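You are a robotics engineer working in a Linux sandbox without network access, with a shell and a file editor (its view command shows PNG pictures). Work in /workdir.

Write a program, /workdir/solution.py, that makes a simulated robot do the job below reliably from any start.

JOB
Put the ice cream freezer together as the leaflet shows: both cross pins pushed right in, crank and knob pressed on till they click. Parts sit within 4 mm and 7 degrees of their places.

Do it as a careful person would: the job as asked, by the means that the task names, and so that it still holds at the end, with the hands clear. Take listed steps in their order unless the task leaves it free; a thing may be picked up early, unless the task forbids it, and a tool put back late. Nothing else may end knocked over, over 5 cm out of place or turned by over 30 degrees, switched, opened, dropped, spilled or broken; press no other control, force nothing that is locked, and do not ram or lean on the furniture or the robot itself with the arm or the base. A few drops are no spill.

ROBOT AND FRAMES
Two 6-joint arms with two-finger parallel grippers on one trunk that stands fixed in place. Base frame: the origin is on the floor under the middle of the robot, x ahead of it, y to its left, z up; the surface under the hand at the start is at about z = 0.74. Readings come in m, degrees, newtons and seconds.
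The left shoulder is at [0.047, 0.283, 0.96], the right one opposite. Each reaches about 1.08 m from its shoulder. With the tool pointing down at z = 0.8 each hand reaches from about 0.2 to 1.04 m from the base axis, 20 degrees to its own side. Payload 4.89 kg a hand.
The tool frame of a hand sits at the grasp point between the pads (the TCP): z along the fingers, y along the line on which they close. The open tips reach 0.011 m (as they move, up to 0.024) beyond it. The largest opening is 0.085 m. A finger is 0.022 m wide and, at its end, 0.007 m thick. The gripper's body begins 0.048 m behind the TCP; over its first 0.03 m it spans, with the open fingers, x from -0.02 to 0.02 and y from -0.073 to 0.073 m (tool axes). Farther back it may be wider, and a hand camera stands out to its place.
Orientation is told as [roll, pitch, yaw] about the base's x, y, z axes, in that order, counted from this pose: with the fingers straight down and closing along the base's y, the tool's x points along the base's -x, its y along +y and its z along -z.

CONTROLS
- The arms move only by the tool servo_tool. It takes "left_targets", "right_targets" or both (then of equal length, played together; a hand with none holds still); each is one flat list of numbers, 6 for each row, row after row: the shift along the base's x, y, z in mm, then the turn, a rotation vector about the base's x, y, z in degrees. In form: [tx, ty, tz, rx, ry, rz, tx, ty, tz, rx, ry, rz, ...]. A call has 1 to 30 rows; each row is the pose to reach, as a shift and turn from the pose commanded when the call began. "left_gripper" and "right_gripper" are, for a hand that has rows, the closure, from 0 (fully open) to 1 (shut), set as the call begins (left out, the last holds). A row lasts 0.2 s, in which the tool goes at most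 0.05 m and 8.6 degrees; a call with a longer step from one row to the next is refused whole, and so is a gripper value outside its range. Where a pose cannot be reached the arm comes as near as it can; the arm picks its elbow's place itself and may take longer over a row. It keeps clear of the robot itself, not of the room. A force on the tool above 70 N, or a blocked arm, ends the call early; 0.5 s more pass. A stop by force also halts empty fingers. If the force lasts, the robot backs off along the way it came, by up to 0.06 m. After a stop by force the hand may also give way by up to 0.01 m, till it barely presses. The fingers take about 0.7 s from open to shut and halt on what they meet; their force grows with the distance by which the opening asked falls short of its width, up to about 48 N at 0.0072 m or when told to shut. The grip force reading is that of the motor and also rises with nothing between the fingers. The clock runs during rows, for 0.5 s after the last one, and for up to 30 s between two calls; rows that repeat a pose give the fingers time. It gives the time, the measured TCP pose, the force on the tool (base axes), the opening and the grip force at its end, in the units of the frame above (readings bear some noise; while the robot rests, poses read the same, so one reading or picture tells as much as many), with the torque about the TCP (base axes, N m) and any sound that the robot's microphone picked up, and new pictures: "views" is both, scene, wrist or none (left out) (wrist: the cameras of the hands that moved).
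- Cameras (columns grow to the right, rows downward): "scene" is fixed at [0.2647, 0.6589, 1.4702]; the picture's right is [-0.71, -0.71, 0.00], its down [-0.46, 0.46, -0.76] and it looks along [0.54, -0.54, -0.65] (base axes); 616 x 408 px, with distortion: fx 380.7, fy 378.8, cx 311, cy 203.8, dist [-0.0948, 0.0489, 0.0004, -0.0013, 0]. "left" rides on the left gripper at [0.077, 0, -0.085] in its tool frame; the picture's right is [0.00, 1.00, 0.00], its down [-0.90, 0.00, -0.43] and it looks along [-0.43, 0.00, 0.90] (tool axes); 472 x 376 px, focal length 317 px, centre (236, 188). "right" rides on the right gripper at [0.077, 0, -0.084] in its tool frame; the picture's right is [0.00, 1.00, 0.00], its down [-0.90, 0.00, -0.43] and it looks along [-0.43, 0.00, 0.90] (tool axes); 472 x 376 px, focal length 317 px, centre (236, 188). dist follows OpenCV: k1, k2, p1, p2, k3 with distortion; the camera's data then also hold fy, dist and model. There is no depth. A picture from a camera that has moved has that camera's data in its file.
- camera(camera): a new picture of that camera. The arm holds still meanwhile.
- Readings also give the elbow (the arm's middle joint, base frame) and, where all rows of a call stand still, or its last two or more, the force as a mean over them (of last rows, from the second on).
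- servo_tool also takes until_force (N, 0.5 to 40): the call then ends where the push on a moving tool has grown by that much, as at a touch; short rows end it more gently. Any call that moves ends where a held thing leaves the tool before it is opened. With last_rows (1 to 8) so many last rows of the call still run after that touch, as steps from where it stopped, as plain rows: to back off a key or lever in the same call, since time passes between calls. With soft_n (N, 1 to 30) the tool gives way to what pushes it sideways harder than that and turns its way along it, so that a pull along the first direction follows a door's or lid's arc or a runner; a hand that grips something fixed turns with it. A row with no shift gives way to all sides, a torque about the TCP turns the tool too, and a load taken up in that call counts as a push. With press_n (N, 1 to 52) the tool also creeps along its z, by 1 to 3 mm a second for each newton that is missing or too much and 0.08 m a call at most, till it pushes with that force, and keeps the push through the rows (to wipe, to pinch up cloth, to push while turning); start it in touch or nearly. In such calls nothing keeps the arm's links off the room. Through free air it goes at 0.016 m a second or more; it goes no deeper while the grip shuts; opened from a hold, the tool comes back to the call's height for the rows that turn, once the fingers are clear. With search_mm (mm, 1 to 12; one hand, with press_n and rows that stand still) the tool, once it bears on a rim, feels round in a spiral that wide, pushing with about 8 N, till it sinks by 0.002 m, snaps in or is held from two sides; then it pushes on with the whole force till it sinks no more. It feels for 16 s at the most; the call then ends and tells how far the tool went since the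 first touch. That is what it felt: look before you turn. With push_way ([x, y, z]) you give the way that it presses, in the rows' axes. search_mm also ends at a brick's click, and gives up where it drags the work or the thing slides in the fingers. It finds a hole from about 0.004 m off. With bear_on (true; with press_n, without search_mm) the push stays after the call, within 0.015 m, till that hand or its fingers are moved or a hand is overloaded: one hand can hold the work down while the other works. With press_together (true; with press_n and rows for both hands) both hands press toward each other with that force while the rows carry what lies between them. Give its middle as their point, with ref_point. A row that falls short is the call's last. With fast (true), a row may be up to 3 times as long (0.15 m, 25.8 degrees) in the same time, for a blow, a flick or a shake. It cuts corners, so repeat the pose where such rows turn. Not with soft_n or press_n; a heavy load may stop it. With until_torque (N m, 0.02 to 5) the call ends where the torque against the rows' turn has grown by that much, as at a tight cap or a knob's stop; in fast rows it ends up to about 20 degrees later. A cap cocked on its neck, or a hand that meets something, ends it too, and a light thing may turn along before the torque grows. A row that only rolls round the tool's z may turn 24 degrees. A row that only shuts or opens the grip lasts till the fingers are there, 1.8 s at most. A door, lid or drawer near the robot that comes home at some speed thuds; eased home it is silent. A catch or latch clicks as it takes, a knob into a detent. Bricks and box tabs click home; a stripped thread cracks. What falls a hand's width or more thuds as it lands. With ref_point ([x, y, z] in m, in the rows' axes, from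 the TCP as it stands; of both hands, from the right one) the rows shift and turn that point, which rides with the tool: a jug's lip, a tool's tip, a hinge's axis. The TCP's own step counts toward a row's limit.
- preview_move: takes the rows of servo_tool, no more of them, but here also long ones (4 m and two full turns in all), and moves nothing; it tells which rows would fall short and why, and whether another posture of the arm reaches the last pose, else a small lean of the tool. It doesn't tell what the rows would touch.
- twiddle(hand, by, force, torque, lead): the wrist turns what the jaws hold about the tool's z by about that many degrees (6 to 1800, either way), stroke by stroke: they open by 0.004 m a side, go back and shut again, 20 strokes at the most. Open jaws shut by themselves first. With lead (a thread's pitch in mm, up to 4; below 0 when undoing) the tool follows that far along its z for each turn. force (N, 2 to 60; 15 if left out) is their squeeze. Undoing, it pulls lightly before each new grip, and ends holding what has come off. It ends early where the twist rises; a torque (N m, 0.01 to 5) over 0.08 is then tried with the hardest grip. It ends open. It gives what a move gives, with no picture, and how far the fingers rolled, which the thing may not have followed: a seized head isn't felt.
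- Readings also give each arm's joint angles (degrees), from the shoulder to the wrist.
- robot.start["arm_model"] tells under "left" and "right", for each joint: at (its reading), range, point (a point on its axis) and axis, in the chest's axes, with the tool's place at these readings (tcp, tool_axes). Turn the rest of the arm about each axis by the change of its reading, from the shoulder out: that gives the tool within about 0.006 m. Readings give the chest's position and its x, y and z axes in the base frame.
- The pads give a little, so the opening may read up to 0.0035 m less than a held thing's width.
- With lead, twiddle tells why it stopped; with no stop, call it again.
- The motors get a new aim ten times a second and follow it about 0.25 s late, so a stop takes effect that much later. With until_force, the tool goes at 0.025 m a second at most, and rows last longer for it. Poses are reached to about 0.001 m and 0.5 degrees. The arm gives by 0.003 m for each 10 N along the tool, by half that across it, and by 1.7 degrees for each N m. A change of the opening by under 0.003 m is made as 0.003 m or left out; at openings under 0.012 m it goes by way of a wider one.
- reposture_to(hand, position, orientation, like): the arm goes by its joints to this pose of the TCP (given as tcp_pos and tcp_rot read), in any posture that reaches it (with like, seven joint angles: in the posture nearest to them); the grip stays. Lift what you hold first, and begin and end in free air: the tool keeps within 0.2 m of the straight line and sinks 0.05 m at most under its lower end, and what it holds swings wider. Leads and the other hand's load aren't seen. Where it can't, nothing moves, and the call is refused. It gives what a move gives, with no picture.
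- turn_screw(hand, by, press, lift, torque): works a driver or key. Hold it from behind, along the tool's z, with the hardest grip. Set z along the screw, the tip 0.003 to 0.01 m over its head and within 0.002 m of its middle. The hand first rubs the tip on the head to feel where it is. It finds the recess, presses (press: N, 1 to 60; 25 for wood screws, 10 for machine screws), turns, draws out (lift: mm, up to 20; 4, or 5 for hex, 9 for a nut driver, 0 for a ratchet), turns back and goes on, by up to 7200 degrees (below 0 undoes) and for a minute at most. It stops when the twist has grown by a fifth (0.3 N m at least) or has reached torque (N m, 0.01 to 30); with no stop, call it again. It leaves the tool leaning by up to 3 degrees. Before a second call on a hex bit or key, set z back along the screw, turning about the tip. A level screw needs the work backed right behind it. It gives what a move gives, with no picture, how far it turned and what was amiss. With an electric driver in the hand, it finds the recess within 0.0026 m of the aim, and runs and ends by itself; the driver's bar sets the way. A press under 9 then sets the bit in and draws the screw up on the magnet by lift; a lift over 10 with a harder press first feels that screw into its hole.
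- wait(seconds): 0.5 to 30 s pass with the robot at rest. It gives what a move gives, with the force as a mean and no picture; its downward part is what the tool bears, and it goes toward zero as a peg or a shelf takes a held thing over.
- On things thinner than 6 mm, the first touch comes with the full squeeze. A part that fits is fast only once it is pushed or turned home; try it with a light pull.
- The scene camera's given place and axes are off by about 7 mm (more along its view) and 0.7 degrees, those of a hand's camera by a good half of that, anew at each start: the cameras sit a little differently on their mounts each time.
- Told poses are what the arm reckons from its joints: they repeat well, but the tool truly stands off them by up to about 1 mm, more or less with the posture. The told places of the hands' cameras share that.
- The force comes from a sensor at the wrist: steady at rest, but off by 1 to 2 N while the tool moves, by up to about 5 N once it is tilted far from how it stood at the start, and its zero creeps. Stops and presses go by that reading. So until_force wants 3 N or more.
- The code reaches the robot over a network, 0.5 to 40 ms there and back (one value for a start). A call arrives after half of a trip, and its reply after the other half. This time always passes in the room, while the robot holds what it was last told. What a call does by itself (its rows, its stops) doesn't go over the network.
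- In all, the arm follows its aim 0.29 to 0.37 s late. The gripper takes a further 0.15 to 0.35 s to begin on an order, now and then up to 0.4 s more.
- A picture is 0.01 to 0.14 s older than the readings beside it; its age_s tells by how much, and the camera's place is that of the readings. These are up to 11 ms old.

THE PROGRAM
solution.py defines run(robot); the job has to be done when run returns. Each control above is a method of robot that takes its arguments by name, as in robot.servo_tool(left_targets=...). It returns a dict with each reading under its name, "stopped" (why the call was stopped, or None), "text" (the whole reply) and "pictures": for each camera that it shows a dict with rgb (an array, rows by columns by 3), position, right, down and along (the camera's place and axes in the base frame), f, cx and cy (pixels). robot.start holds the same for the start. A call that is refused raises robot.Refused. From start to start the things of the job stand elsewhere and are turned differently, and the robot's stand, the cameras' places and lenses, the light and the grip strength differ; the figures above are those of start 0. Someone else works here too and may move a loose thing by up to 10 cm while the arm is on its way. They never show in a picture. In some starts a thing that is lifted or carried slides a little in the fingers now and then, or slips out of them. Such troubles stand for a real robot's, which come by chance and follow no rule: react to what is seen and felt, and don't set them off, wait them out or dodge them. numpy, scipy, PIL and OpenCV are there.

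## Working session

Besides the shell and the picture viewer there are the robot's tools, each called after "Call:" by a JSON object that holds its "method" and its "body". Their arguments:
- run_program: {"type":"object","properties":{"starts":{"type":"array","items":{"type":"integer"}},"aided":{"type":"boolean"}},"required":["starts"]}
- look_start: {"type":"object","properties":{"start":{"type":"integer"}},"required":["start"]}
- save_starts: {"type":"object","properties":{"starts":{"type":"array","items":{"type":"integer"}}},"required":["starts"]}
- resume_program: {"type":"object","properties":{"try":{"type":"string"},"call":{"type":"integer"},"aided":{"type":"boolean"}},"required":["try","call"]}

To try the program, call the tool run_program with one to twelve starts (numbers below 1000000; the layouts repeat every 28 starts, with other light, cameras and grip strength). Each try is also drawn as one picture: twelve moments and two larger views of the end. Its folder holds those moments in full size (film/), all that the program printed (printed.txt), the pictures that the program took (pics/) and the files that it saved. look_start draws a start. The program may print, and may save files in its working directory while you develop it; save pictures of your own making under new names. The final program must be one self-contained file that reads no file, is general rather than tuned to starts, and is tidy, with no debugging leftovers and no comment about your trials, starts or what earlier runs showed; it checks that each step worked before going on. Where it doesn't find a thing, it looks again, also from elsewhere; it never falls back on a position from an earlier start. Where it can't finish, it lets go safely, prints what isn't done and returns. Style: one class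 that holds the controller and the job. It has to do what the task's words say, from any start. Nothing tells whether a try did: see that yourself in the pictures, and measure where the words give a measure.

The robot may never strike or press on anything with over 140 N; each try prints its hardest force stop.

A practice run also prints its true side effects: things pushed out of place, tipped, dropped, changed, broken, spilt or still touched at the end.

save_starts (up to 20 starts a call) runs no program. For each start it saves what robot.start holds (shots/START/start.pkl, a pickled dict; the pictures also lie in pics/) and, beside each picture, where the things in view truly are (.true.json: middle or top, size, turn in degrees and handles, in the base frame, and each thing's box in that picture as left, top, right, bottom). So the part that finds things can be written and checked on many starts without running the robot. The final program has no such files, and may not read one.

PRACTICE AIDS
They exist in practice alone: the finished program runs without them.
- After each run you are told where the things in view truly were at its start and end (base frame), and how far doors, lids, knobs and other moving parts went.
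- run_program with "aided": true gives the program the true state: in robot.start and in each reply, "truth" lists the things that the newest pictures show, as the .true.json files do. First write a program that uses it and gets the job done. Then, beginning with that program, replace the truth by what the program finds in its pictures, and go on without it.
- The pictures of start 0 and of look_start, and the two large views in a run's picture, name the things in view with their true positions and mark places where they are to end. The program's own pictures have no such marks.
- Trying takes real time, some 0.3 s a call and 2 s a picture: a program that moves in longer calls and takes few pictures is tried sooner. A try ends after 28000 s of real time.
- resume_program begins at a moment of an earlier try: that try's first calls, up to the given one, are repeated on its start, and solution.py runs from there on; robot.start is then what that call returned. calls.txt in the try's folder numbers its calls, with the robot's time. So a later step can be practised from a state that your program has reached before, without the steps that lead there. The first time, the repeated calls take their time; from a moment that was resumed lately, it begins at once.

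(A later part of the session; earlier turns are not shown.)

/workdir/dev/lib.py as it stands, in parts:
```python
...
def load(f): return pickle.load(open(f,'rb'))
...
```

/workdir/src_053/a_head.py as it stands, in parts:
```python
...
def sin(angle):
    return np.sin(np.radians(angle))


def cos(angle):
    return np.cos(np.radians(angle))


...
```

Call:
{"method": "run_program", "body": {"starts": [128,129,130,131,132,133,134,135,136,137]}}

```text
start 128: the program ran to its end; ended at 791 s after 450 calls; force stops 0; side effects: none; picture: runs/053_start128/film.png
truly, at the start (base frame, m): ice cream freezer tub middle [0.737, 0.066, 0.828], turned -58.0 degrees; cream can middle [0.68, 0.263, 0.798], turned 18.0 degrees; freezer dasher middle [0.945, 0.078, 0.831], turned -91.0 degrees; beech paddle middle [0.797, 0.294, 0.804], turned -67.0 degrees; beech paddle middle [0.849, 0.316, 0.804], turned -67.0 degrees; can lid middle [0.662, 0.493, 0.756], turned 70.0 degrees; crank frame middle [0.926, -0.182, 0.752], turned 89.0 degrees; cross pin middle [0.681, -0.179, 0.748], turned 14.0 degrees; cross pin middle [0.75, -0.187, 0.748], turned 169.0 degrees; freezer crank middle [0.855, -0.171, 0.752], turned 76.0 degrees; crank knob middle [0.784, -0.298, 0.753], turned -26.0 degrees; paddle holder middle [0.823, 0.305, 0.758], turned -67.0 degrees
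truly, at the end (base frame, m): ice cream freezer tub middle [0.733, 0.04, 0.828], turned -87.0 degrees; cream can middle [0.733, 0.04, 0.812], turned 25.0 degrees; can lid middle [0.734, 0.04, 0.878], turned 34.0 degrees; crank frame middle [0.733, 0.039, 0.91], turned 93.0 degrees; cross pin middle [0.717, 0.127, 0.906], turned -88.0 degrees; cross pin middle [0.725, -0.049, 0.906], turned -87.0 degrees; freezer crank middle [0.735, 0.008, 0.939], turned -86.0 degrees; crank knob middle [0.737, -0.026, 0.954], turned -46.0 degrees
Trying again: the pin 2 does not go in
Trying again: the pin 2 slipped out
Trying again: the fingers missed the pin 2
The freezer is put together.

start 129: the program ran to its end; ended at 753 s after 383 calls; force stops 0; side effects: none; picture: runs/053_start129/film.png
truly, at the start (base frame, m): ice cream freezer tub middle [0.748, 0.145, 0.828], turned 149.0 degrees; cream can middle [0.732, 0.353, 0.798], turned 72.0 degrees; freezer dasher middle [0.678, -0.089, 0.831], turned -20.0 degrees; beech paddle middle [0.837, 0.366, 0.804], turned -90.0 degrees; beech paddle middle [0.893, 0.366, 0.804], turned -90.0 degrees; can lid middle [0.988, 0.153, 0.756], turned -21.0 degrees; crank frame middle [0.868, -0.112, 0.752], turned 171.0 degrees; cross pin middle [0.82, -0.039, 0.748], turned -77.0 degrees; cross pin middle [0.677, -0.262, 0.748], turned -163.0 degrees; freezer crank middle [0.787, -0.291, 0.752], turned 12.0 degrees; crank knob middle [0.863, -0.389, 0.753], turned -105.0 degrees
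truly, at the end (base frame, m): ice cream freezer tub middle [0.723, 0.109, 0.828], turned -90.0 degrees; cream can middle [0.723, 0.11, 0.812], turned 23.0 degrees; can lid middle [0.724, 0.11, 0.878], turned -20.0 degrees; crank frame middle [0.723, 0.109, 0.91], turned -90.0 degrees; cross pin middle [0.711, 0.022, 0.906], turned -90.0 degrees; cross pin middle [0.711, 0.198, 0.906], turned -89.0 degrees; freezer crank middle [0.724, 0.078, 0.939], turned -88.0 degrees; crank knob middle [0.725, 0.044, 0.954], turned -148.0 degrees
Trying again: the paddle 2 slipped out
Trying again: the lid slipped out
The freezer is put together.

start 130: the program ran to its end; ended at 827 s after 430 calls; force stops 0; side effects: none; picture: runs/053_start130/film.png
truly, at the start (base frame, m): ice cream freezer tub middle [0.781, -0.028, 0.828], turned 175.0 degrees; cream can middle [0.68, 0.165, 0.798], turned 21.0 degrees; freezer dasher middle [0.833, 0.216, 0.831], turned -148.0 degrees; beech paddle middle [0.948, 0.25, 0.804], turned -87.0 degrees; beech paddle middle [1.004, 0.253, 0.804], turned -87.0 degrees; can lid middle [0.729, 0.334, 0.756], turned -5.0 degrees; crank frame middle [0.824, -0.402, 0.752], turned 124.0 degrees; cross pin middle [0.703, -0.173, 0.748], turned -86.0 degrees; cross pin middle [0.709, -0.245, 0.748], turned -171.0 degrees; freezer crank middle [0.845, -0.177, 0.752], turned -24.0 degrees; crank knob middle [0.695, -0.361, 0.753], turned 61.0 degrees
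truly, at the end (base frame, m): ice cream freezer tub middle [0.719, 0.03, 0.828], turned -90.0 degrees; cream can middle [0.719, 0.03, 0.812], turned -9.0 degrees; can lid middle [0.719, 0.031, 0.878], turned -30.0 degrees; crank frame middle [0.719, 0.03, 0.91], turned -90.0 degrees; cross pin middle [0.706, 0.118, 0.906], turned -89.0 degrees; cross pin middle [0.707, -0.058, 0.906], turned -90.0 degrees; freezer crank middle [0.719, -0.001, 0.939], turned -89.0 degrees; crank knob middle [0.72, -0.035, 0.954], turned -168.0 degrees
Trying again: the frame slipped out
Trying again: the crank slipped out
Trying again: the crank slipped out
The freezer is put together.

start 131: the program ran to its end; ended at 857 s after 455 calls; force stops 0; side effects: none; picture: runs/053_start131/film.png
truly, at the start (base frame, m): ice cream freezer tub middle [0.877, 0.109, 0.828], turned -2.0 degrees; cream can middle [0.673, 0.002, 0.798], turned -34.0 degrees; freezer dasher middle [0.913, 0.518, 0.831], turned 35.0 degrees; beech paddle middle [0.943, 0.33, 0.804], turned -97.0 degrees; beech paddle middle [0.998, 0.323, 0.804], turned -97.0 degrees; can lid middle [0.701, 0.153, 0.756], turned 104.0 degrees; crank frame middle [0.838, -0.385, 0.752], turned -153.0 degrees; cross pin middle [0.704, -0.113, 0.748], turned -54.0 degrees; cross pin middle [0.831, -0.218, 0.748], turned 104.0 degrees; freezer crank middle [0.84, -0.105, 0.756], turned -64.0 degrees; crank knob middle [0.653, -0.283, 0.753], turned 89.0 degrees
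truly, at the end (base frame, m): ice cream freezer tub middle [0.731, 0.101, 0.828], turned -90.0 degrees; cream can middle [0.731, 0.102, 0.812], turned -60.0 degrees; can lid middle [0.73, 0.101, 0.878], turned 82.0 degrees; crank frame middle [0.731, 0.101, 0.91], turned -90.0 degrees; cross pin middle [0.719, 0.014, 0.906], turned 90.0 degrees; cross pin middle [0.719, 0.189, 0.906], turned -90.0 degrees; freezer crank middle [0.731, 0.069, 0.939], turned -90.0 degrees; crank knob middle [0.731, 0.035, 0.954], turned 149.0 degrees
Trying again: the paddle 2 slipped out
Trying again: the pin 2 slipped out
Trying again: the knob slipped out
The freezer is put together.

start 132: the program ran to its end; ended at 671 s after 359 calls; force stops 0; side effects: none; picture: runs/053_start132/film.png
truly, at the start (base frame, m): ice cream freezer tub middle [0.844, 0.001, 0.828], turned -113.0 degrees; cream can middle [0.694, 0.244, 0.798], turned -137.0 degrees; freezer dasher middle [0.872, 0.197, 0.831], turned -32.0 degrees; beech paddle middle [0.955, 0.309, 0.804], turned -63.0 degrees; beech paddle middle [1.005, 0.334, 0.804], turned -63.0 degrees; can lid middle [0.702, 0.389, 0.756], turned -122.0 degrees; crank frame middle [0.923, -0.287, 0.752], turned -86.0 degrees; cross pin middle [0.683, -0.072, 0.748], turned -176.0 degrees; cross pin middle [0.661, -0.147, 0.748], turned -79.0 degrees; freezer crank middle [0.835, -0.258, 0.752], turned -86.0 degrees; crank knob middle [0.655, -0.29, 0.753], turned 17.0 degrees
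truly, at the end (base frame, m): ice cream freezer tub middle [0.761, 0.01, 0.828], turned -90.0 degrees; cream can middle [0.762, 0.011, 0.812], turned -120.0 degrees; can lid middle [0.762, 0.011, 0.878], turned -164.0 degrees; crank frame middle [0.762, 0.01, 0.91], turned 90.0 degrees; cross pin middle [0.749, 0.099, 0.906], turned -90.0 degrees; cross pin middle [0.75, -0.077, 0.906], turned -90.0 degrees; freezer crank middle [0.763, -0.021, 0.939], turned -88.0 degrees; crank knob middle [0.764, -0.055, 0.954], turned -71.0 degrees
The freezer is put together.

start 133: the program ran to its end; ended at 674 s after 340 calls; force stops 0; side effects: none; picture: runs/053_start133/film.png
truly, at the start (base frame, m): ice cream freezer tub middle [0.836, 0.06, 0.828], turned -68.0 degrees; cream can middle [0.871, 0.299, 0.798], turned -33.0 degrees; freezer dasher middle [0.992, 0.276, 0.831], turned -122.0 degrees; beech paddle middle [0.806, 0.401, 0.804], turned -84.0 degrees; beech paddle middle [0.861, 0.407, 0.804], turned -84.0 degrees; can lid middle [0.751, 0.562, 0.756], turned 45.0 degrees; crank frame middle [0.929, -0.275, 0.752], turned -14.0 degrees; cross pin middle [0.668, -0.082, 0.748], turned -88.0 degrees; cross pin middle [0.668, -0.14, 0.748], turned -115.0 degrees; freezer crank middle [0.815, -0.164, 0.752], turned 135.0 degrees; crank knob middle [0.739, -0.303, 0.753], turned 88.0 degrees
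truly, at the end (base frame, m): ice cream freezer tub middle [0.751, 0.071, 0.828], turned -90.0 degrees; cream can middle [0.751, 0.071, 0.812], turned -75.0 degrees; can lid middle [0.751, 0.07, 0.878], turned -7.0 degrees; crank frame middle [0.751, 0.07, 0.91], turned 90.0 degrees; cross pin middle [0.739, -0.017, 0.906], turned -90.0 degrees; cross pin middle [0.738, 0.158, 0.906], turned -90.0 degrees; freezer crank middle [0.751, 0.039, 0.939], turned -89.0 degrees; crank knob middle [0.752, 0.005, 0.954], turned -164.0 degrees
The freezer is put together.

start 134: the program ran to its end; ended at 731 s after 374 calls; force stops 0; side effects: none; picture: runs/053_start134/film.png
truly, at the start (base frame, m): ice cream freezer tub middle [0.789, -0.019, 0.828], turned -161.0 degrees; cream can middle [0.678, 0.177, 0.798], turned -156.0 degrees; freezer dasher middle [1.005, 0.143, 0.831], turned 59.0 degrees; beech paddle middle [0.828, 0.308, 0.804], turned -62.0 degrees; beech paddle middle [0.877, 0.334, 0.804], turned -62.0 degrees; can lid middle [1.052, 0.266, 0.756], turned 84.0 degrees; crank frame middle [0.895, -0.392, 0.752], turned 4.0 degrees; cross pin middle [0.773, -0.286, 0.748], turned -170.0 degrees; cross pin middle [0.78, -0.207, 0.748], turned 163.0 degrees; freezer crank middle [0.875, -0.217, 0.756], turned -125.0 degrees; crank knob middle [0.7, -0.232, 0.753], turned 102.0 degrees
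truly, at the end (base frame, m): ice cream freezer tub middle [0.755, 0.02, 0.828], turned -88.0 degrees; cream can middle [0.756, 0.02, 0.812], turned -133.0 degrees; can lid middle [0.756, 0.02, 0.878], turned 62.0 degrees; crank frame middle [0.755, 0.019, 0.91], turned 92.0 degrees; cross pin middle [0.74, 0.108, 0.906], turned -90.0 degrees; cross pin middle [0.746, -0.068, 0.906], turned 88.0 degrees; freezer crank middle [0.756, -0.012, 0.939], turned -88.0 degrees; crank knob middle [0.758, -0.046, 0.954], turned -158.0 degrees
Trying again: the pin 2 slipped out
The freezer is put together.

start 135: the program ran to its end; ended at 808 s after 443 calls; force stops 0; side effects: none; picture: runs/053_start135/film.png
truly, at the start (base frame, m): ice cream freezer tub middle [0.843, -0.027, 0.828], turned -85.0 degrees; cream can middle [0.74, 0.176, 0.798], turned -176.0 degrees; freezer dasher middle [0.904, 0.15, 0.831], turned -117.0 degrees; beech paddle middle [0.813, 0.288, 0.804], turned -87.0 degrees; beech paddle middle [0.869, 0.292, 0.804], turned -87.0 degrees; can lid middle [0.678, 0.336, 0.756], turned 160.0 degrees; crank frame middle [0.92, -0.266, 0.752], turned -89.0 degrees; cross pin middle [0.7, -0.024, 0.748], turned 168.0 degrees; cross pin middle [0.75, -0.24, 0.748], turned -13.0 degrees; freezer crank middle [0.821, -0.267, 0.752], turned 97.0 degrees; crank knob middle [0.741, -0.403, 0.753], turned 72.0 degrees
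truly, at the end (base frame, m): ice cream freezer tub middle [0.73, -0.01, 0.828], turned -91.0 degrees; cream can middle [0.73, -0.01, 0.812], turned 180.0 degrees; can lid middle [0.73, -0.01, 0.878], turned 119.0 degrees; crank frame middle [0.73, -0.011, 0.91], turned -91.0 degrees; cross pin middle [0.719, 0.078, 0.906], turned -93.0 degrees; cross pin middle [0.718, -0.098, 0.906], turned -91.0 degrees; freezer crank middle [0.73, -0.042, 0.939], turned -90.0 degrees; crank knob middle [0.73, -0.076, 0.954], turned -165.0 degrees
Trying again: the frame slipped out
Trying again: the pin 2 slipped out
Trying again: the crank slipped out
Trying again: the crank slipped out
The freezer is put together.

start 136: the program ran to its end; ended at 765 s after 436 calls; force stops 0; side effects: none; picture: runs/053_start136/film.png
truly, at the start (base frame, m): ice cream freezer tub middle [0.826, 0.037, 0.828], turned -89.0 degrees; cream can middle [0.778, 0.226, 0.798], turned 15.0 degrees; freezer dasher middle [0.959, 0.238, 0.831], turned 83.0 degrees; beech paddle middle [0.833, 0.357, 0.804], turned -65.0 degrees; beech paddle middle [0.884, 0.381, 0.804], turned -65.0 degrees; can lid middle [0.722, 0.402, 0.756], turned -176.0 degrees; crank frame middle [0.93, -0.261, 0.752], turned 110.0 degrees; cross pin middle [0.647, -0.137, 0.748], turned 163.0 degrees; cross pin middle [0.701, -0.256, 0.748], turned -70.0 degrees; freezer crank middle [0.777, -0.156, 0.752], turned 176.0 degrees; crank knob middle [0.777, -0.422, 0.753], turned 42.0 degrees
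truly, at the end (base frame, m): ice cream freezer tub middle [0.732, 0.06, 0.828], turned -88.0 degrees; cream can middle [0.733, 0.06, 0.812], turned -38.0 degrees; can lid middle [0.733, 0.06, 0.878], turned 153.0 degrees; crank frame middle [0.733, 0.06, 0.91], turned -88.0 degrees; cross pin middle [0.724, -0.028, 0.906], turned -88.0 degrees; cross pin middle [0.716, 0.148, 0.906], turned -89.0 degrees; freezer crank middle [0.734, 0.028, 0.939], turned -88.0 degrees; crank knob middle [0.736, -0.006, 0.954], turned -44.0 degrees
Trying again: the tub slipped out
Trying again: the pin 2 does not go in
The freezer is put together.

start 137: the program ran to its end; ended at 742 s after 383 calls; force stops 0; side effects: none; picture: runs/053_start137/film.png
truly, at the start (base frame, m): ice cream freezer tub middle [0.8, -0.062, 0.828], turned -94.0 degrees; cream can middle [1.053, 0.131, 0.798], turned -22.0 degrees; freezer dasher middle [0.771, 0.108, 0.831], turned -159.0 degrees; beech paddle middle [0.879, 0.256, 0.804], turned -89.0 degrees; beech paddle middle [0.935, 0.257, 0.804], turned -89.0 degrees; can lid middle [0.701, 0.311, 0.756], turned -61.0 degrees; crank frame middle [0.873, -0.503, 0.752], turned 75.0 degrees; cross pin middle [0.694, -0.231, 0.748], turned 96.0 degrees; cross pin middle [0.692, -0.295, 0.748], turned -15.0 degrees; freezer crank middle [0.789, -0.268, 0.752], turned -132.0 degrees; crank knob middle [0.755, -0.351, 0.753], turned -9.0 degrees
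truly, at the end (base frame, m): ice cream freezer tub middle [0.731, 0.0, 0.828], turned -91.0 degrees; cream can middle [0.731, 0.0, 0.812], turned -35.0 degrees; can lid middle [0.732, 0.001, 0.878], turned -97.0 degrees; crank frame middle [0.731, 0.0, 0.91], turned -91.0 degrees; cross pin middle [0.72, 0.089, 0.906], turned -91.0 degrees; cross pin middle [0.718, -0.088, 0.906], turned -90.0 degrees; freezer crank middle [0.732, -0.032, 0.939], turned -89.0 degrees; crank knob middle [0.733, -0.066, 0.954], turned -80.0 degrees
The freezer is put together.
```

```bash
cd /workdir && ls runs/053_start128 runs/053_start128/film | head -40; cat runs/053_start128/printed.txt | head -20; cat > dev/chk.py <<'E'
import numpy as np
R={128:((.733,.04,-87),(.733,.04),(.734,.04),(.733,.039,93),[(.717,.127,-88),(.725,-.049,-87)],(.735,.008,-86),(.737,-.026)),
129:((.723,.109,-90),(.723,.11),(.724,.11),(.723,.109,-90),[(.711,.022,-90),(.711,.198,-89)],(.724,.078,-88),(.725,.044)),
130:((.719,.03,-90),(.719,.03),(.719,.031),(.719,.03,-90),[(.706,.118,-89),(.707,-.058,-90)],(.719,-.001,-89),(.72,-.035)),
131:((.731,.101,-90),(.731,.102),(.73,.101),(.731,.101,-90),[(.719,.014,90),(.719,.189,-90)],(.731,.069,-90),(.731,.035)),
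132:((.761,.01,-90),(.762,.011),(.762,.011),(.762,.01,90),[(.749,.099,-90),(.75,-.077,-90)],(.763,-.021,-88),(.764,-.055)),
133:((.751,.071,-90),(.751,.071),(.751,.07),(.751,.07,90),[(.739,-.017,-90),(.738,.158,-90)],(.751,.039,-89),(.752,.005)),
134:((.755,.02,-88),(.756,.02),(.756,.02),(.755,.019,92),[(.74,.108,-90),(.746,-.068,88)],(.756,-.012,-88),(.758,-.046)),
135:((.73,-.01,-91),(.73,-.01),(.73,-.01),(.73,-.011,-91),[(.719,.078,-93),(.718,-.098,-91)],(.73,-.042,-90),(.73,-.076)),
136:((.732,.06,-88),(.733,.06),(.733,.06),(.733,.06,-88),[(.724,-.028,-88),(.716,.148,-89)],(.734,.028,-88),(.736,-.006)),
137:((.731,0,-91),(.731,0),(.732,.001),(.731,0,-91),[(.72,.089,-91),(.718,-.088,-90)],(.732,-.032,-89),(.733,-.066))}
for s,(t,can,lid,fr,pins,cr,kn) in R.items():
    a=np.radians(t[2]+90); M=np.array([[np.cos(a),np.sin(a)],[-np.sin(a),np.cos(a)]])
    L=lambda p:1000*M@(np.array(p[:2])-t[:2])
    e=[np.linalg.norm(L(can)),np.linalg.norm(L(lid)),np.linalg.norm(L(fr))]+[np.linalg.norm(np.array([L(p)[0]+11.5,abs(L(p)[1])-88])) for p in pins]+[np.linalg.norm(L(cr)-[0,-31.7]),np.linalg.norm(L(kn)-[0,-66])]
    ang=[(x[2]-t[2]+90)%180-90 for x in [fr,*pins,cr]]
    print(s,np.round(e,1),ang)
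E
python dev/chk.py
```

```text
runs/053_start128:
calls.txt
film
film.png
pics
printed.txt
solution.py

runs/053_start128/film:
00_0s.png
01_25s.png
02_79s.png
03_115s.png
04_153s.png
05_198s.png
06_249s.png
07_313s.png
08_393s.png
09_516s.png
10_641s.png
11_791s.png
Trying again: the pin 2 does not go in
Trying again: the pin 2 slipped out
Trying again: the fingers missed the pin 2
The freezer is put together.
128 [0.  1.  1.  0.3 1.2 0.5 0.6] [0, -1, 0, 1]
129 [1.  1.4 0.  1.1 1.1 1.2 2.2] [0, 0, 1, 2]
130 [0.  1.  0.  1.5 0.5 0.7 1.4] [0, 1, 0, 1]
131 [1.  1.  0.  1.1 0.5 0.3 0. ] [0, 0, 0, 0]
132 [1.4 1.4 1.  1.1 1.1 2.1 3.2] [0, 0, 0, 2]
133 [0.  1.  1.  0.5 1.8 0.3 1. ] [0, 0, 0, 1]
134 [1.  1.  1.  0.6 0.7 0.3 0.7] [0, -2, -4, 0]
135 [0.  0.  1.  1.1 1.1 0.6 1.2] [0, -2, 0, 1]
136 [1.  1.  1.  0.5 1.5 0.9 1.7] [0, 0, -1, 0]
137 [0.  1.4 0.  1.3 0.2 1.6 3.2] [0, 0, 1, 2]
```

View /workdir/runs/053_start129/film.png

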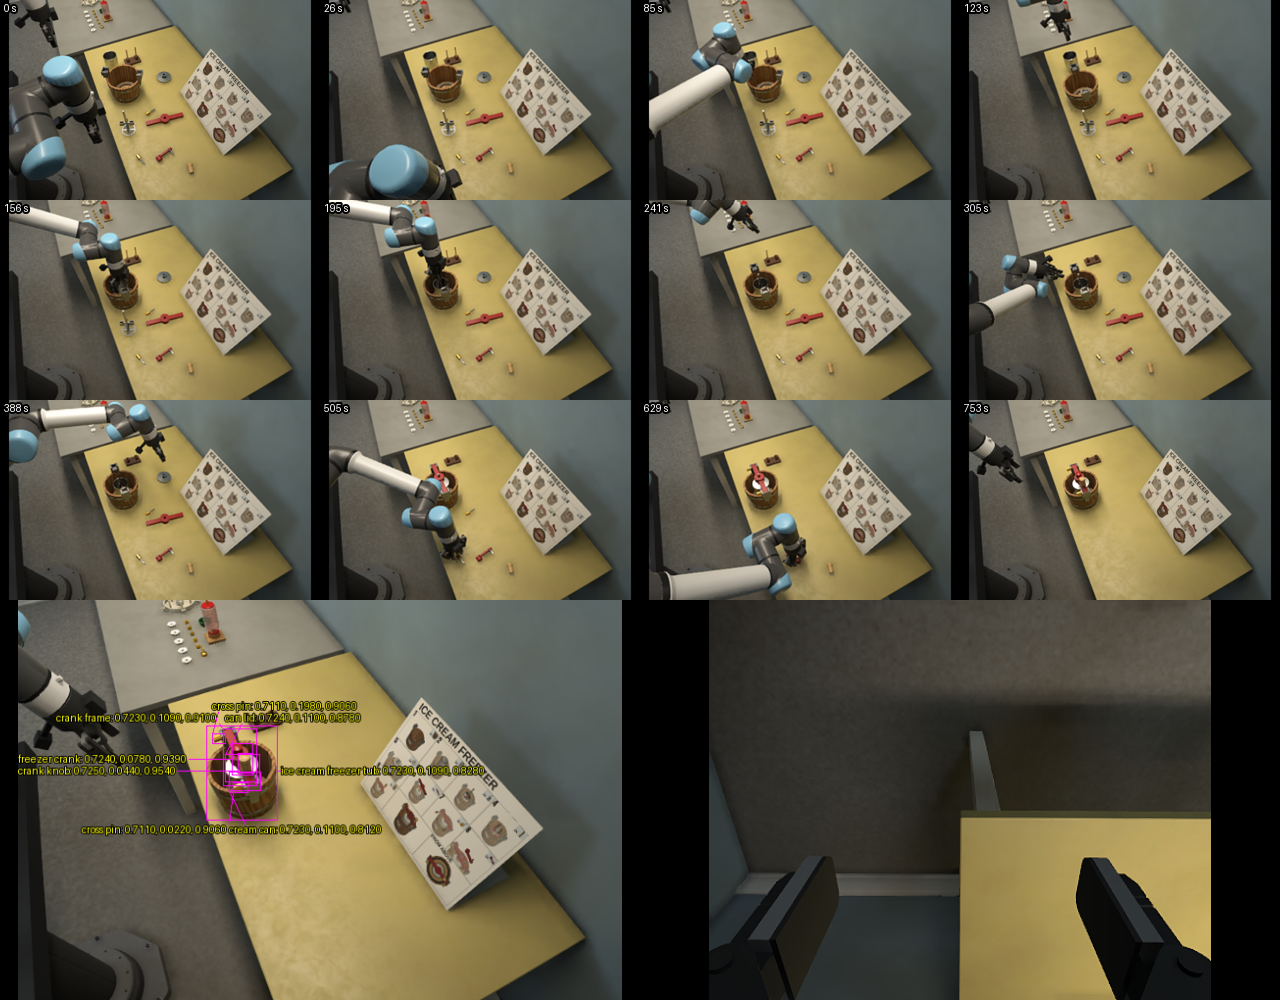

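```bash
cd /workdir && cat src/g_job.py
```

```text
    # ---- handling

    def grip(self, thing, move):
        """Closes the fingers on a thing, unless it turns out to have been moved. Returns whether it is held."""
        self.use(move.hand)
        grasp, planned = move.grasp, thing.pose
        self.attempt = [(move.hand, planned @ grasp.pose)]
        self.travel(within_reach(self.hand, shifted(planned @ grasp.pose @ mm(z=-BACK), UP * 0.1)), MAX_OPENING)
        views = []
        for near in (False, True):
            if near:
                self.set_fingers(grasp.opening)
                self.travel(thing.pose @ grasp.pose @ mm(z=-BACK))
            views.append(self.look())
            moved = self.review(views[-1:], thing)
            if not self.track(thing, views[-1:]):
                self.refind(thing)
                return False
            if moved or displacement(thing.shape, thing.pose, planned) > 0.01:
                return False
        self.track(thing, views, (3, 3, 2.5))
        if thing.kind == 'can' and ends_swapped(views[-1], thing.pose):
            thing.pose = thing.pose @ CAN_REVERSED
            return False
        target = thing.pose @ grasp.pose
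        if self.go(target @ mm(z=-BACK), target, until_force=5) and gap(self.tool, target)[0] > 3:
            self.go(target @ mm(z=-BACK))
            raise RuntimeError(f'the fingers met something on the way to the {thing.name}')
        self.set_fingers(0)
        self.note('closed', self.opening * 1000, grasp.width * 1000)
        if abs(self.opening + 0.0007 - grasp.width) > 0.0025:
            self.let_go(grasp.opening)
            raise RuntimeError(f'the fingers missed the {thing.name}')
        view = self.look()
        self.load, self.grasp, self.origin = thing, grasp, SimpleNamespace(**vars(thing))
        self.in_hand = inverse(view.tool) @ thing.pose
        self.in_hand[1, 3] -= apply(self.in_hand, grasp.pivot)[1]
        spread = GRIPPED * np.r_[0.05 if thing.carrier else 1, np.ones(5)]
        T = fit(thing.shape, view.tool @ self.in_hand, [view], self.others(thing), spread, self.grip_frame(view.tool))
        self.note('gripped', agreement(thing.shape, T, [view], self.others(thing))[0], difference(T, view.tool @ self.in_hand))
        self.in_hand = inverse(view.tool) @ T
        return True

    def pick(self, thing, move):
        """Grips a thing and lifts it. Returns whether it is held."""
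        if not self.grip(thing, move):
            return False
        lift = 0.04 * self.seat(thing)[1] if thing.fitted else LIFT * UP
        thing.carrier, thing.fitted, self.clicked = None, False, False
        self.go(shifted(self.aim, lift), step=0.01)
        self.measure_load(self.look())
        return True

    def refind(self, thing):
        """Looks for a thing that is not where it was expected."""
        if thing.carrier:
            views = self.look_at(apply(thing.pose, thing.shape.middle), 0.33, 2)
            self.follow(self.things['tub' if thing.fitted else thing.carrier], views)
            if self.track(thing, views):
                return
        self.locate(thing)

    def grip_frame(self, tool):
        """Axes at the held spot: level, along the closing line, and upward."""
        closing = tool[:3, 1]
        level = unit(np.cross(closing, UP))
        axes = np.stack([level, closing, np.cross(level, closing)], 1)
        return pose(apply(tool @ self.in_hand, self.grasp.pivot), axes)

    def check_hold(self):
        """Notices a part that has slipped out, and where it will have fallen."""
        thing = self.load
        if self.opening > self.grasp.width - 0.0045 and 'left the tool' not in (self.reading['stopped'] or ''):
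            return
        self.load, self.attempt = None, []
        if np.linalg.norm((thing.pose - self.origin.pose)[:2, 3]) < 0.01:
            vars(thing).update(vars(self.origin))
        elif self.at_seat(thing):
            self.settle(thing, np.eye(4))
        else:
            thing.lost = True
        self.go(within_reach(self.hand, shifted(self.aim, UP * 0.04)))
        raise RuntimeError(f'the {thing.name} slipped out')

    def measure_load(self, view):
        """Sees whether the held part has slid or turned in the fingers."""
        self.check_hold()
        load, tool = self.load, view.tool
        shape, others, frame = load.shape, self.others(load), self.grip_frame(tool)
        prior = T = tool @ self.in_hand
        overhang = abs(apply(inverse(frame) @ prior, shape.middle)[0])
        swing = np.array([0, 0, 0, 0, min(8, 600 * overhang), 0])
        sagged, spread = SAGGED + swing, SLID + swing
        if load.kind == 'paddle':
            # So light and slim a part only slides along its length.
            if abs(prior[2, 2]) < 0.8:
                return
            sagged = spread = np.array([0.1, 0.1, 4, 0.1, 0.1, 0.1])
        score = agreement(shape, prior, [view], others)[0]
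        for freedom, gain in ((sagged, 0.05), (spread, 0.15)):
            guess = fit(shape, prior, [view], others, freedom, frame, (9, 5, 2.5))
            better = agreement(shape, guess, [view], others)[0]
            if better > max(score + gain, 0.45):
                T, score = guess, better
        if score < 0.6:
            slides = grid((-3 * spread[0], 3.1 * spread[0]), (-36, 9), 1.5 * spread[0]) / 1000 @ frame[:3, [0, 2]].T
            turned = [frame @ turn(y=angle) @ inverse(frame) @ prior for angle in np.linspace(-4, 4, 21) * spread[4]]
            guess = better_match(shape, T, [(R[:3, :3], apply(R, shape.anchor) + slides) for R in turned],
                                 [view], others, spread, frame)
            # The wider the swing, the clearer the picture has to show it.
            if agreement(shape, guess, [view], others)[0] > score + 0.006 * gap(guess, T)[1]:
                T = guess
        self.note('load', load.name, agreement(shape, prior, [view], others)[0], *([] if T is prior else [agreement(shape, T, [view], others)[0], difference(inverse(frame) @ T @ mm(*1000 * self.grasp.pivot), inverse(frame) @ prior @ mm(*1000 * self.grasp.pivot))]))
        self.in_hand, load.pose = inverse(tool) @ T, T

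    def let_go(self, opening):
        self.load = None
        self.set_fingers(opening)
        self.go(self.aim @ mm(z=-BACK), step=0.015)

    def set_down(self, T):
        thing = self.load
        self.travel(shifted(T, UP * LIFT) @ inverse(self.in_hand))
        self.measure_load(self.look())
        target = T @ inverse(self.in_hand)
        self.go(shifted(target, UP * 0.012), shifted(target, -UP * 0.004), until_force=8 if thing.kind == 'tub' else 4)
        self.note('set', difference(thing.pose, T))
        self.let_go(self.grasp.opening)
        thing.pose = levelled(thing.shape, T, TABLE)
        thing.lost = not self.follow(thing, [self.look()])

    def drag(self, thing):
        """Draws a thing that the fingers cannot take hold of toward free room."""
        points, middle = apply(thing.pose, thing.shape.cloud), apply(thing.pose, thing.shape.middle)
        spot = points[(points[:, 2] - 0.1 * np.linalg.norm(points - middle, axis=1)).argmax()]
        neighbours, table = cKDTree(self.cloud(self.others(thing))), cKDTree(self.table.spots)
        options = []
        for angle in range(0, 360, 30):
            shift = 0.045 * np.array([cos(angle), sin(angle), 0])
            now, *passing, then = (neighbours.query(points + share * shift)[0].min() for share in (0, 0.3, 0.6, 1))
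            inset = self.table.inset[table.query((middle + shift)[:2])[1]]
            if min(*passing, then) > min(now - 0.001, 0.01) and inset > 0.03 and not thing.carrier:
                merit = min(then, 0.06) + min(inset, 0.08) - 2 * max(0, middle[0] + shift[0] - 0.82)
                options.append((merit + self.chance.uniform(0, 0.01), angle, shift))
        for _, _, shift in sorted(options, reverse=True):
            with suppress(RuntimeError):
                hand, tool = self.poke(thing, spot, UP, shift)
                break
        else:
            thing.lost = True
            raise RuntimeError(f'there is no way to take the {thing.name}')
        tool = shifted(tool, tool[:3, 2] * [0.006, 0.006, 0])
        self.use(hand)
        self.travel(shifted(tool, UP * 0.02), 0)
        self.go(shifted(tool, -UP * 0.007), step=0.004, until_force=3)
        for _ in range(3):
            if self.tool[2, 3] > tool[2, 3] - 0.009:
                self.go(shifted(self.aim, shift / 3), step=0.005, press_n=4, push_way=[0, 0, -1])
        self.go(shifted(self.aim, UP * 0.03))
        thing.pose, thing.lost = shifted(thing.pose, shift), True

    def settle(self, thing, twin):
        """Notes that a part has gone into its seat; a pin stays as far out as it was left."""
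        seat, way = self.seat(thing)
        out = self.distance_out(thing) if thing.kind == 'pin' else 0
        thing.pose, thing.fitted = shifted(seat @ twin, way * out / 1000), True
        thing.carrier = GOES_ON[thing.kind] if thing.kind in ('paddle', 'knob') else 'tub'

    def at_seat(self, thing):
        """Whether a part that is let go here is caught by its seat."""
        if thing.name not in ORDER:
            return False
        seat, way = self.seat(thing)
        offset = (thing.pose - seat)[:3, 3]
        return np.linalg.norm(np.cross(offset, way)) < 0.01 and (thing.kind != 'pin' or offset @ way < 0.03)

    def sight_seat(self, thing, view):
        """Measures the held part and what it goes onto in one picture."""
        self.measure_load(view)
        tub = self.things['tub']
        if not self.track(tub, [view]) and self.review([view]):
            raise RuntimeError('something has been moved')
        if thing.kind in GOES_ON:
            base = self.things[GOES_ON[thing.kind]]
            if thing.kind == 'paddle':
                self.relocate(base, levelled(base.shape, base.pose, TABLE + 0.018))
            self.track(base, [view])

    def insert(self, twin):
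        """Brings the held part into its seat and lets go."""
        thing = self.load
        free, aim, goal, enough = FITTINGS[thing.kind]
        touch = 3 if thing.kind == 'pin' else 4
        # A paddle leans a little outward, so that the finger passes the dasher's shaft.
        lean = turn(y=(-1.3 if thing.name.endswith('1') else 1.3) * (thing.kind == 'paddle'))

        def tool_at(out, aside=0):
            seat, way = self.seat(thing)
            return shifted(seat @ lean @ twin @ inverse(self.in_hand), (way * out + aside) / 1000)

        def depth():
            return 1000 * (self.tool - tool_at(0))[:3, 3] @ way

        def sideways(offset):
            return offset - way * (offset @ way)

        def push(to, force, step=0.005):
            return self.go(shifted(self.aim, way * (to - depth()) / 1000), step=step, until_force=force, soft_n=1)

        def work_in():
            if thing.kind == 'pin' and push(32, touch, 0.002):
                return
            for _ in range(3):
                if not push(goal, touch) or depth() < goal + 3 or thing.kind not in ('pin', 'paddle') and depth() > 20:
                    break
            for radius in (1.5, 2.5, 3.5):
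                if thing.kind == 'frame' and 2.5 < depth() < 24:
                    to_middle = (self.things['tub'].pose - self.seat(thing)[0])[:3, 3] * [1000, 1000, 0]
                    self.stir(tool_at(depth(), to_middle), radius, 4)
            if thing.kind == 'lid' and depth() < 10:
                self.stir(self.aim, 1, 14)
            if thing.kind not in ('pin', 'paddle', 'lid') and depth() < enough + 2:
                push(goal, 10)

        def stroke(offset, drift):
            """Returns how far (mm) the part went astray, to be allowed for next time; None if it is in."""
            view = self.look()
            self.sight_seat(thing, view)
            if posture(self.hand, tool_at(0)).span > 0.81:
                raise RuntimeError(f'as it is held now, the {thing.name} does not reach its seat')
            across = unit(np.cross(way, view.camera[:3, 2]))
            aside = np.array(offset) @ [np.cross(across, way), across]
            self.go(tool_at(aim, aside - drift), until_force=touch)
            work_in()
            steered = thing.pose
            self.sight_seat(thing, self.look())
            self.note('insert', thing.name, self.distance_out(thing, twin))
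            if self.distance_out(thing, twin) < enough:
                return None
            lead = thing.shape.corners[(apply(thing.pose, thing.shape.corners) @ way).argmin()]
            home, steered, actual = (1000 * apply(T, lead) for T in (self.seat(thing)[0] @ twin, steered, thing.pose))
            # A part that gives way in the fingers does so toward the opening.
            return sideways(0.7 * (steered - home - aside) - 1.5 * (actual - steered))

        def draw_back(to):
            self.go(shifted(self.aim, way * max(0, to - depth()) / 1000), step=0.01)

        self.travel(tool_at(free))
        self.sight_seat(thing, self.look())
        way = self.seat(thing)[1]
        try:
            self.go(tool_at(free), tool_at(aim), until_force=touch)
            # The arm stops a little beside its aim; each stroke allows for what the last one showed.
            drift = sideways(1000 * (self.tool - self.aim)[:3, 3])
            offsets = [(0, 0), (0, 0), (0, 0), (1.5, 0), (-1.5, 0), (0, 1.5), (0, -1.5)]
            # Farther aside, a paddle could pass outside its socket.
            for offset in offsets + [(3, 0), (-3, 0)] * (thing.kind != 'paddle'):
                miss = stroke(offset, drift)
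                if miss is None:
                    self.settle(thing, twin)
                    self.let_go(self.release_opening(self.grasp))
                    return
                drift = np.clip(drift + miss, -2, 2)
                draw_back(aim)
            raise RuntimeError(f'the {thing.name} does not go in')
        finally:
            if self.load:
                draw_back(free)

    def stir(self, centre, radius, force):
        """Presses down while circling, so that an edge that has caught comes free."""
        circle = [shifted(centre, radius / 1000 * np.array([cos(a), sin(a), 0])) for a in range(0, 361, 30)]
        self.play(circle + [centre] * 3, press_n=force, push_way=[0, 0, -1])

    def distance_out(self, thing, twin=np.eye(4)):
        """How far (mm) a part's highest-standing corner is out of its seat."""
        seat, way = self.seat(thing)
        return 1000 * ((apply(thing.pose, thing.shape.corners) - apply(seat @ twin, thing.shape.corners)) @ way).max()

    def standing_out(self, thing, views):
        """How far (mm) the pictures show a fitted part out of its seat; None if they do not show it."""
        seat, way = self.seat(thing)
        shape, others = shape_of('paddle ends') if thing.kind == 'paddle' else thing.shape, self.others(thing)
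        spread = SEATED + np.r_[2 * abs(way), 0, 0, 0]

        def out_at(T):
            return 1000 * (apply(T, shape.middle) - apply(seat, shape.middle)) @ way

        T = fit(shape, thing.pose, views, others, spread)
        if agreement(shape, T, views, others)[0] < 0.7:
            places = apply(T, shape.anchor) + np.outer(np.arange(FITTINGS[thing.kind][1]) - out_at(T), way) / 1000
            other = better_match(shape, T, [(T[:3, :3], places)], views, others, spread)
            T = max(T, other, key=lambda guess: agreement(thing.shape, guess, views, others)[0])
        score, amount = max(agreement(model, T, views, others) for model in (shape, thing.shape))
        self.note('seated', thing.name, score, amount, out_at(T))
        if amount < 0.1 or score < SEEN:
            return None
        self.relocate(thing, T)
        return out_at(T)

    def press(self, thing):
        """Presses a part home with the shut fingertips, the crank and the knob until they click."""
        seat, way = self.seat(thing)
        ends = apply(thing.pose, thing.shape.corners[np.linalg.norm(thing.shape.corners[:, :2], axis=1) < 0.015])
        hand, tool = self.poke(thing, ends[ends @ way > (ends @ way).max() - 0.001].mean(0), way)
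        home = shifted(tool, way * ((apply(seat, thing.shape.middle) - apply(thing.pose, thing.shape.middle)) @ way))
        self.use(hand)
        self.travel(shifted(tool, way * 0.02), 0)
        if not self.go(shifted(home, -way * 0.006), until_force=3 if thing.kind == 'pin' else 6):
            self.go(shifted(tool, way * 0.02))
            thing.lost = True
            raise RuntimeError(f'the {thing.name} is not in its seat')
        out = 1000 * (self.tool - home)[:3, 3] @ way
        for force in (12, 22, 32, 42, 52):
            if thing.kind in CLICKS and not self.clicked:
                self.play([self.aim] * 8, press_n=force, push_way=(-way).tolist())
                out = 1000 * (self.tool - home)[:3, 3] @ way
        self.note('pressed', thing.name, out, self.clicked)
        self.go(shifted(self.aim, way * 0.02), step=0.01)
        thing.pose = shifted(thing.pose, (home - tool)[:3, 3] + way * max(0, out) / 1000)
        if thing.kind in CLICKS and (out > 2.5 or not self.clicked and self.setbacks < 2):
            raise RuntimeError(f'the {thing.name} is not home yet')
        if thing.kind in CLICKS and not self.clicked:
            print(f'The {thing.name} goes no deeper, but no click was heard.')

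    def askew(self, thing):
        """By how many degrees a fitted part is turned out of line."""
        period = thing.shape.period
        return (difference(thing.pose, self.seat(thing)[0])[5] + period / 2) % period - period / 2

    def align(self, thing, views):
        """Turns the dasher or the crank in line with the frame's seats. Returns whether it already is."""
        if not self.track(thing, views):
            self.track(thing, self.look_at(apply(thing.pose, thing.shape.middle), 0.28, 2))
        error = self.askew(thing)
        self.note('align', thing.name, error)
        move = abs(error) > TURNS_FREELY[thing.kind] and self.plan(thing, [(thing.pose @ turn(z=-error), 0)])
        if move and self.grip(thing, move):
            error, held = self.askew(thing), self.tool @ self.in_hand
            self.note('turning', thing.name, error)
            self.load = None
            self.play([held @ turn(z=-angle) @ inverse(self.in_hand) for angle in np.linspace(0, error, 25)])
            self.relocate(thing, thing.pose @ turn(z=-error))
            self.let_go(self.release_opening(self.grasp))
        return not move

    def put_back(self):
        """Sets whatever the hand holds down on a free spot."""
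        thing = self.load
        cloud, options = self.cloud(self.others(thing)), [(np.inf, 0, None)]
        for T, cost in self.stands(thing, hand=self.hand) + [(self.origin.pose, 2)] * (not self.origin.carrier):
            drop = max(0, 0.002 - headroom(T @ inverse(self.in_hand), self.grasp.opening))
            T = shifted(T, UP * drop)
            tool = T @ inverse(self.in_hand)
            cost += 200 * drop + max(strain(self.hand, tool), strain(self.hand, shifted(tool, UP * LIFT)))
            if np.isfinite(cost):
                cost += self.crowding(thing, T, self.hand, self.grasp, None, cloud)
                options.append((cost + self.chance.uniform(0, 0.5 * self.setbacks), len(options), T))
        if min(options)[2] is None:
            raise LookupError(f'there is no place to put the {thing.name} down')
        self.set_down(min(options)[2])

    # ---- steps

    def persist(self, step, *arguments):
        """Repeats a step until it reports success."""
        self.setbacks, self.attempt, self.failed, shaken = 0, [], [], False
        for _ in range(30):
            try:
                if self.load:
                    self.check_hold()
                    self.put_back()
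                lost = [thing for thing in self.things.values() if thing.lost]
                if lost:
                    self.locate(lost[0])
                elif shaken:
                    shaken, tub = False, self.things['tub']
                    tub.lost = not self.follow(tub, self.look_at(apply(tub.pose, tub.shape.anchor), 0.38, 2))
                elif step(*arguments):
                    return
            except (RuntimeError, self.robot.Refused) as trouble:
                print(f'Trying again: {trouble}')
                self.setbacks, self.failed, shaken = self.setbacks + 1, self.failed + self.attempt, True
                if self.setbacks > 8:
                    break
        raise LookupError('too many attempts')

    def place_tub(self):
        """Stands the tub where both hands can work on it, with its label toward the robot."""
        tub = self.things['tub']
        site, blockers = self.work_site()
        self.note('site', site[:2, 3], [thing.name for thing in blockers])
        if site is tub.pose:
            self.travel(tool_pose(tub.pose[:3, 3] + [-0.19, 0, 0.21], 0, 25), MAX_OPENING)
            self.find_label([self.look()])
            return site is tub.pose
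        for thing in blockers:
            move = self.plan(thing, self.stands(thing, [SimpleNamespace(shape=tub.shape, pose=site)]))
            if move:
                break
        else:
            thing, move = tub, self.next_move(tub, self.stands(tub) if blockers else [(site, 0)])
        if move is None:
            raise RuntimeError('there is no way to take the tub')
        if self.pick(thing, move):
            self.set_down(move.target)
        return False

    def check_seat(self, thing):
        """Looks at a fitted part. Returns how far (mm) it stands out of its seat, and the views."""
        tub, views = self.things['tub'], [self.look()]
        self.track(tub, views)
        out = self.standing_out(thing, views)
        if out is None:
            views = self.look_at(apply(thing.pose, thing.shape.middle) + UP * 0.05, 0.28, 2)
            self.follow(tub, views)
            out = self.standing_out(thing, views)
        if out is None:
            thing.lost = True
            raise RuntimeError(f'the {thing.name} is not in its seat')
        return out, views

    def install(self, name):
        """Takes the next step toward having a part in its seat. Returns whether it is seen to be there."""
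        thing = self.things[name]
        if thing.fitted:
            out, views = self.check_seat(thing)
            if thing.kind in CLICKS and not self.clicked:
                self.press(thing)
                views = [self.look()]
            elif out > {'paddle': 2.5, 'pin': 1.5}.get(thing.kind, np.inf):
                self.press(thing)
                out, views = self.check_seat(thing)
            if out < (4.5 if thing.kind == 'pin' else 6) or thing.kind in CLICKS:
                turning = [other for other in (thing, self.things[thing.carrier]) if other.kind in TURNS_FREELY]
                return all(self.align(other, views) for other in turning)
        seat, way = self.seat(thing)
        move = self.next_move(thing, [(seat @ twin, 0) for twin in self.twins(thing)], way)
        if move is None:
            self.drag(thing)
        elif self.pick(thing, move):
            if move.last:
                self.insert(inverse(seat) @ move.target)
            else:
                self.set_down(move.target)
        return False

    def inspect(self):
        """Steps back to look at the finished freezer. Returns whether the pins are still right in."""
        tub = self.things['tub']
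        self.use('left')
        self.travel(tool_pose(tub.pose[:3, 3] + [-0.24, 0, 0.32], 0, 20), MAX_OPENING)
        views = [self.look()]
        self.track(tub, views)
        for pin in (self.things['pin 1'], self.things['pin 2']):
            if not pin.fitted or (self.standing_out(pin, views) or 0) > 5:
                self.install(pin.name)
                return False
        return True

    def give_up(self):
        """Lets go of anything still held and takes the hand clear."""
        troubles = LookupError, RuntimeError, self.robot.Refused
        with suppress(*troubles):
            if self.load:
                self.put_back()
        with suppress(*troubles):
            if self.load:
                self.go(shifted(self.aim, -UP * (self.aim[2, 3] - TABLE)), until_force=5)
                self.let_go(self.grasp.opening)
        with suppress(*troubles):
            self.go(within_reach(self.hand, shifted(self.aim, UP * 0.05)), until_force=12)
            self.park()

    def run(self):
        to_do = list(ORDER)
        try:
            self.take_stock()
            self.persist(self.place_tub)
            while to_do:
                self.persist(self.install, to_do[0])
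                to_do.pop(0)
            self.persist(self.inspect)
            print('The freezer is put together.')
        except (LookupError, RuntimeError, self.robot.Refused) as trouble:
            print(f'Stopped ({trouble}). Not done: {", ".join(to_do) or "the last check"}.')
            self.give_up()


def run(robot):
    FreezerAssembly(robot).run()
```

```bash
cd /workdir && cat dev/raw.py dev/cmap.py; ls runs/053_start129/pics | head -20; ls runs/053_start129/pics | wc -l; sed -n 100,125p runs/053_start129/calls.txt | cut -c1-220
```

```text
# raw.py RUN n n n ... [cols= sc= crop=x0,y0,x1,y1] : montage of a try's own pictures
import sys,glob,cv2,numpy as np
o=dict(x.split('=') for x in sys.argv[2:] if '=' in x); ims=[]
for n in [x for x in sys.argv[2:] if '=' not in x]:
    f=[f for f in glob.glob(f'/workdir/runs/{sys.argv[1]}/pics/{int(n):03d}_*.png') if 'scene' not in f][0]; im=cv2.imread(f)
    if 'crop' in o: x0,y0,x1,y1=map(int,o['crop'].split(',')); im=im[y0:y1,x0:x1]
    sc=float(o.get('sc',0.8)); im=cv2.resize((255*(im/255.)**float(o.get('gamma',0.8))).astype(np.uint8),None,fx=sc,fy=sc,interpolation=cv2.INTER_CUBIC)
    cv2.putText(im,n,(4,16),0,0.55,(0,255,255),2); ims.append(im)
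c=int(o.get('cols',4)); ims+=[0*ims[0]]*(-len(ims)%c)
cv2.imwrite('/workdir/dev/v.png',np.vstack([np.hstack(ims[i:i+c]) for i in range(0,len(ims),c)]))
import sys,glob
r=sys.argv[1]; calls=[l.split()[0] for l in open(f'/workdir/runs/{r}/calls.txt') if 'camera' in l]
pics=sorted(int(f.split('/')[-1].split('_')[0]) for f in glob.glob(f'/workdir/runs/{r}/pics/*.png')); pics=[p for p in pics if p]
lo,hi=map(int,sys.argv[2:4]); print(len(calls),len(pics),' '.join(f'{p}=c{c}' for p,c in zip(pics,calls) if lo<=p<=hi))
000_left.json
000_left.png
000_right.json
000_right.png
000_scene.json
000_scene.png
004_left.json
004_left.png
007_left.json
007_left.png
010_left.json
010_left.png
012_left.json
012_left.png
015_left.json
015_left.png
019_right.json
019_right.png
022_right.json
022_right.png
260
100 210.2 s camera
101 213.7 s servo_tool
102 215.7 s servo_tool
103 215.7 s camera
104 217.4 s servo_tool
105 217.4 s camera
106 221.6 s servo_tool
107 223.8 s servo_tool
108 223.8 s camera
109 227.5 s servo_tool
110 227.5 s camera
111 229.2 s servo_tool
112 231.6 s servo_tool
113 231.6 s camera
114 234.1 s servo_tool
115 235.7 s servo_tool
116 235.7 s camera
117 238.4 s servo_tool
118 238.4 s camera
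119 240.9 s servo_tool
120 241.7 s servo_tool
121 246.3 s servo_tool
122 246.3 s camera
123 249.8 s servo_tool
124 251.8 s servo_tool
125 251.8 s camera
```

```bash
cd /workdir && cat runs/053_start129/pics/100_*.json 2>/dev/null | head -c 600; echo; cat > dev/before_lid.py <<'E'
import glob,json,numpy as np,cv2,sys
lid={128:(.662,.493),129:(.988,.153),130:(.729,.334),131:(.701,.153),132:(.702,.389),133:(.751,.562),134:(1.052,.266),135:(.678,.336),136:(.722,.402),137:(.701,.311)}
tub={128:(.733,.04),129:(.723,.109),130:(.719,.03),131:(.731,.101),132:(.761,.01),133:(.751,.071),134:(.755,.02),135:(.73,-.01),136:(.732,.06),137:(.731,0)}
for s in tub:
    out=[]
    for f in sorted(glob.glob(f'runs/053_start{s}/pics/*.json')):
        if 'scene' in f: continue
        j=json.load(open(f)); p=np.array(j['position']); a=np.array(j['along']); n=int(f.split('/')[-1].split('_')[0])
        d=np.array([*tub[s],0.86])-p
        near=np.linalg.norm(d)<0.22 and d@a/np.linalg.norm(d)>0.8
        out.append((n,near,f))
    runs=[];prev=False
    for n,near,f in out:
        if near and not prev: runs.append([n,n,f[-9]])
        if near: runs[-1][1]=n
        prev=near
    print(s,runs)
E
python dev/before_lid.py
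```

```text
{"position": [0.6014, -0.1036, 1.0303], "right": [-0.1763, 0.9843, 0.0063], "down": [0.89, 0.1566, 0.4281], "along": [0.4204, 0.081, -0.9037], "f": 316.8, "cx": 236.0, "cy": 188.0, "age_s": 0.021}
128 [[39, 53, 'i'], [76, 84, 'i'], [107, 107, 'l'], [129, 136, 'l'], [152, 160, 'l'], [183, 186, 'l'], [205, 215, 'i'], [238, 238, 'i'], [366, 366, 'i'], [428, 428, 'i'], [438, 438, 'i']]
129 [[39, 53, 'i'], [79, 87, 'l'], [112, 112, 'l'], [131, 140, 'l'], [186, 194, 'i'], [231, 238, 'l'], [257, 263, 'i'], [290, 290, 'l'], [317, 317, 'i'], [356, 360, 'i'], [370, 370, 'i']]
130 [[64, 64, 'l'], [70, 77, 'l'], [100, 108, 'l'], [130, 130, 'l'], [149, 158, 'l'], [172, 181, 'l'], [203, 206, 'l'], [243, 249, 'i'], [275, 275, 'i'], [299, 299, 'i'], [407, 414, 'i'], [425, 425, 'i']]
131 [[60, 60, 'l'], [95, 99, 'l'], [121, 129, 'l'], [151, 151, 'l'], [172, 178, 'l'], [239, 247, 'l'], [273, 276, 'l'], [295, 304, 'i'], [323, 327, 'i'], [377, 377, 'i'], [410, 414, 'i'], [424, 424, 'i']]
132 [[35, 35, 'i'], [63, 76, 'i'], [98, 106, 'i'], [129, 129, 'l'], [149, 158, 'l'], [173, 182, 'l'], [206, 209, 'l'], [229, 238, 'i'], [266, 266, 'i'], [292, 292, 'i'], [331, 337, 'i'], [348, 348, 'i']]
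133 [[39, 53, 'i'], [79, 87, 'l'], [109, 113, 'l'], [131, 138, 'l'], [154, 162, 'l'], [185, 188, 'l'], [207, 214, 'i'], [240, 240, 'l'], [269, 269, 'l'], [330, 336, 'l'], [347, 347, 'l']]
134 [[39, 39, 'i'], [52, 52, 'i'], [61, 66, 'i'], [89, 97, 'i'], [120, 124, 'l'], [142, 149, 'l'], [164, 173, 'l'], [189, 201, 'l'], [220, 229, 'i'], [256, 256, 'i'], [335, 335, 'i'], [364, 368, 'i'], [380, 380, 'i']]
135 [[35, 35, 'i'], [61, 74, 'i'], [97, 105, 'i'], [128, 128, 'l'], [150, 157, 'l'], [172, 181, 'l'], [203, 206, 'l'], [245, 252, 'i'], [275, 275, 'i'], [324, 324, 'i'], [430, 436, 'i'], [448, 448, 'i']]
136 [[39, 45, 'i'], [72, 85, 'i'], [110, 120, 'l'], [142, 142, 'l'], [161, 169, 'l'], [187, 194, 'l'], [216, 219, 'l'], [239, 245, 'i'], [271, 271, 'i'], [374, 374, 'i'], [414, 420, 'i'], [430, 430, 'i']]
137 [[61, 74, 'i'], [118, 126, 'l'], [151, 151, 'i'], [172, 181, 'l'], [196, 205, 'l'], [229, 232, 'l'], [252, 261, 'i'], [290, 290, 'i'], [315, 315, 'i'], [355, 361, 'i'], [372, 372, 'i']]
```

```bash
cd /workdir && cat > dev/mont.py <<'E'
import glob,cv2,numpy as np
sel={128:160,129:238,130:181,131:247,132:182,133:162,134:173,135:181,136:194,137:205}
ims=[]
for s,n in sel.items():
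    f=[f for f in glob.glob(f'runs/053_start{s}/pics/{n:03d}_*.png') if 'scene' not in f][0]
    im=cv2.imread(f)[90:350,106:366]
    im=cv2.resize((255*(im/255.)**0.7).astype(np.uint8),None,fx=1.5,fy=1.5,interpolation=cv2.INTER_CUBIC)
    cv2.putText(im,f'{s}:{n}',(4,16),0,0.55,(0,255,255),2); ims.append(im)
ims+=[0*ims[0]]*2
cv2.imwrite('dev/v.png',np.vstack([np.hstack(ims[i:i+4]) for i in range(0,12,4)]))
E
python dev/mont.py
```

```text
(no output)
```

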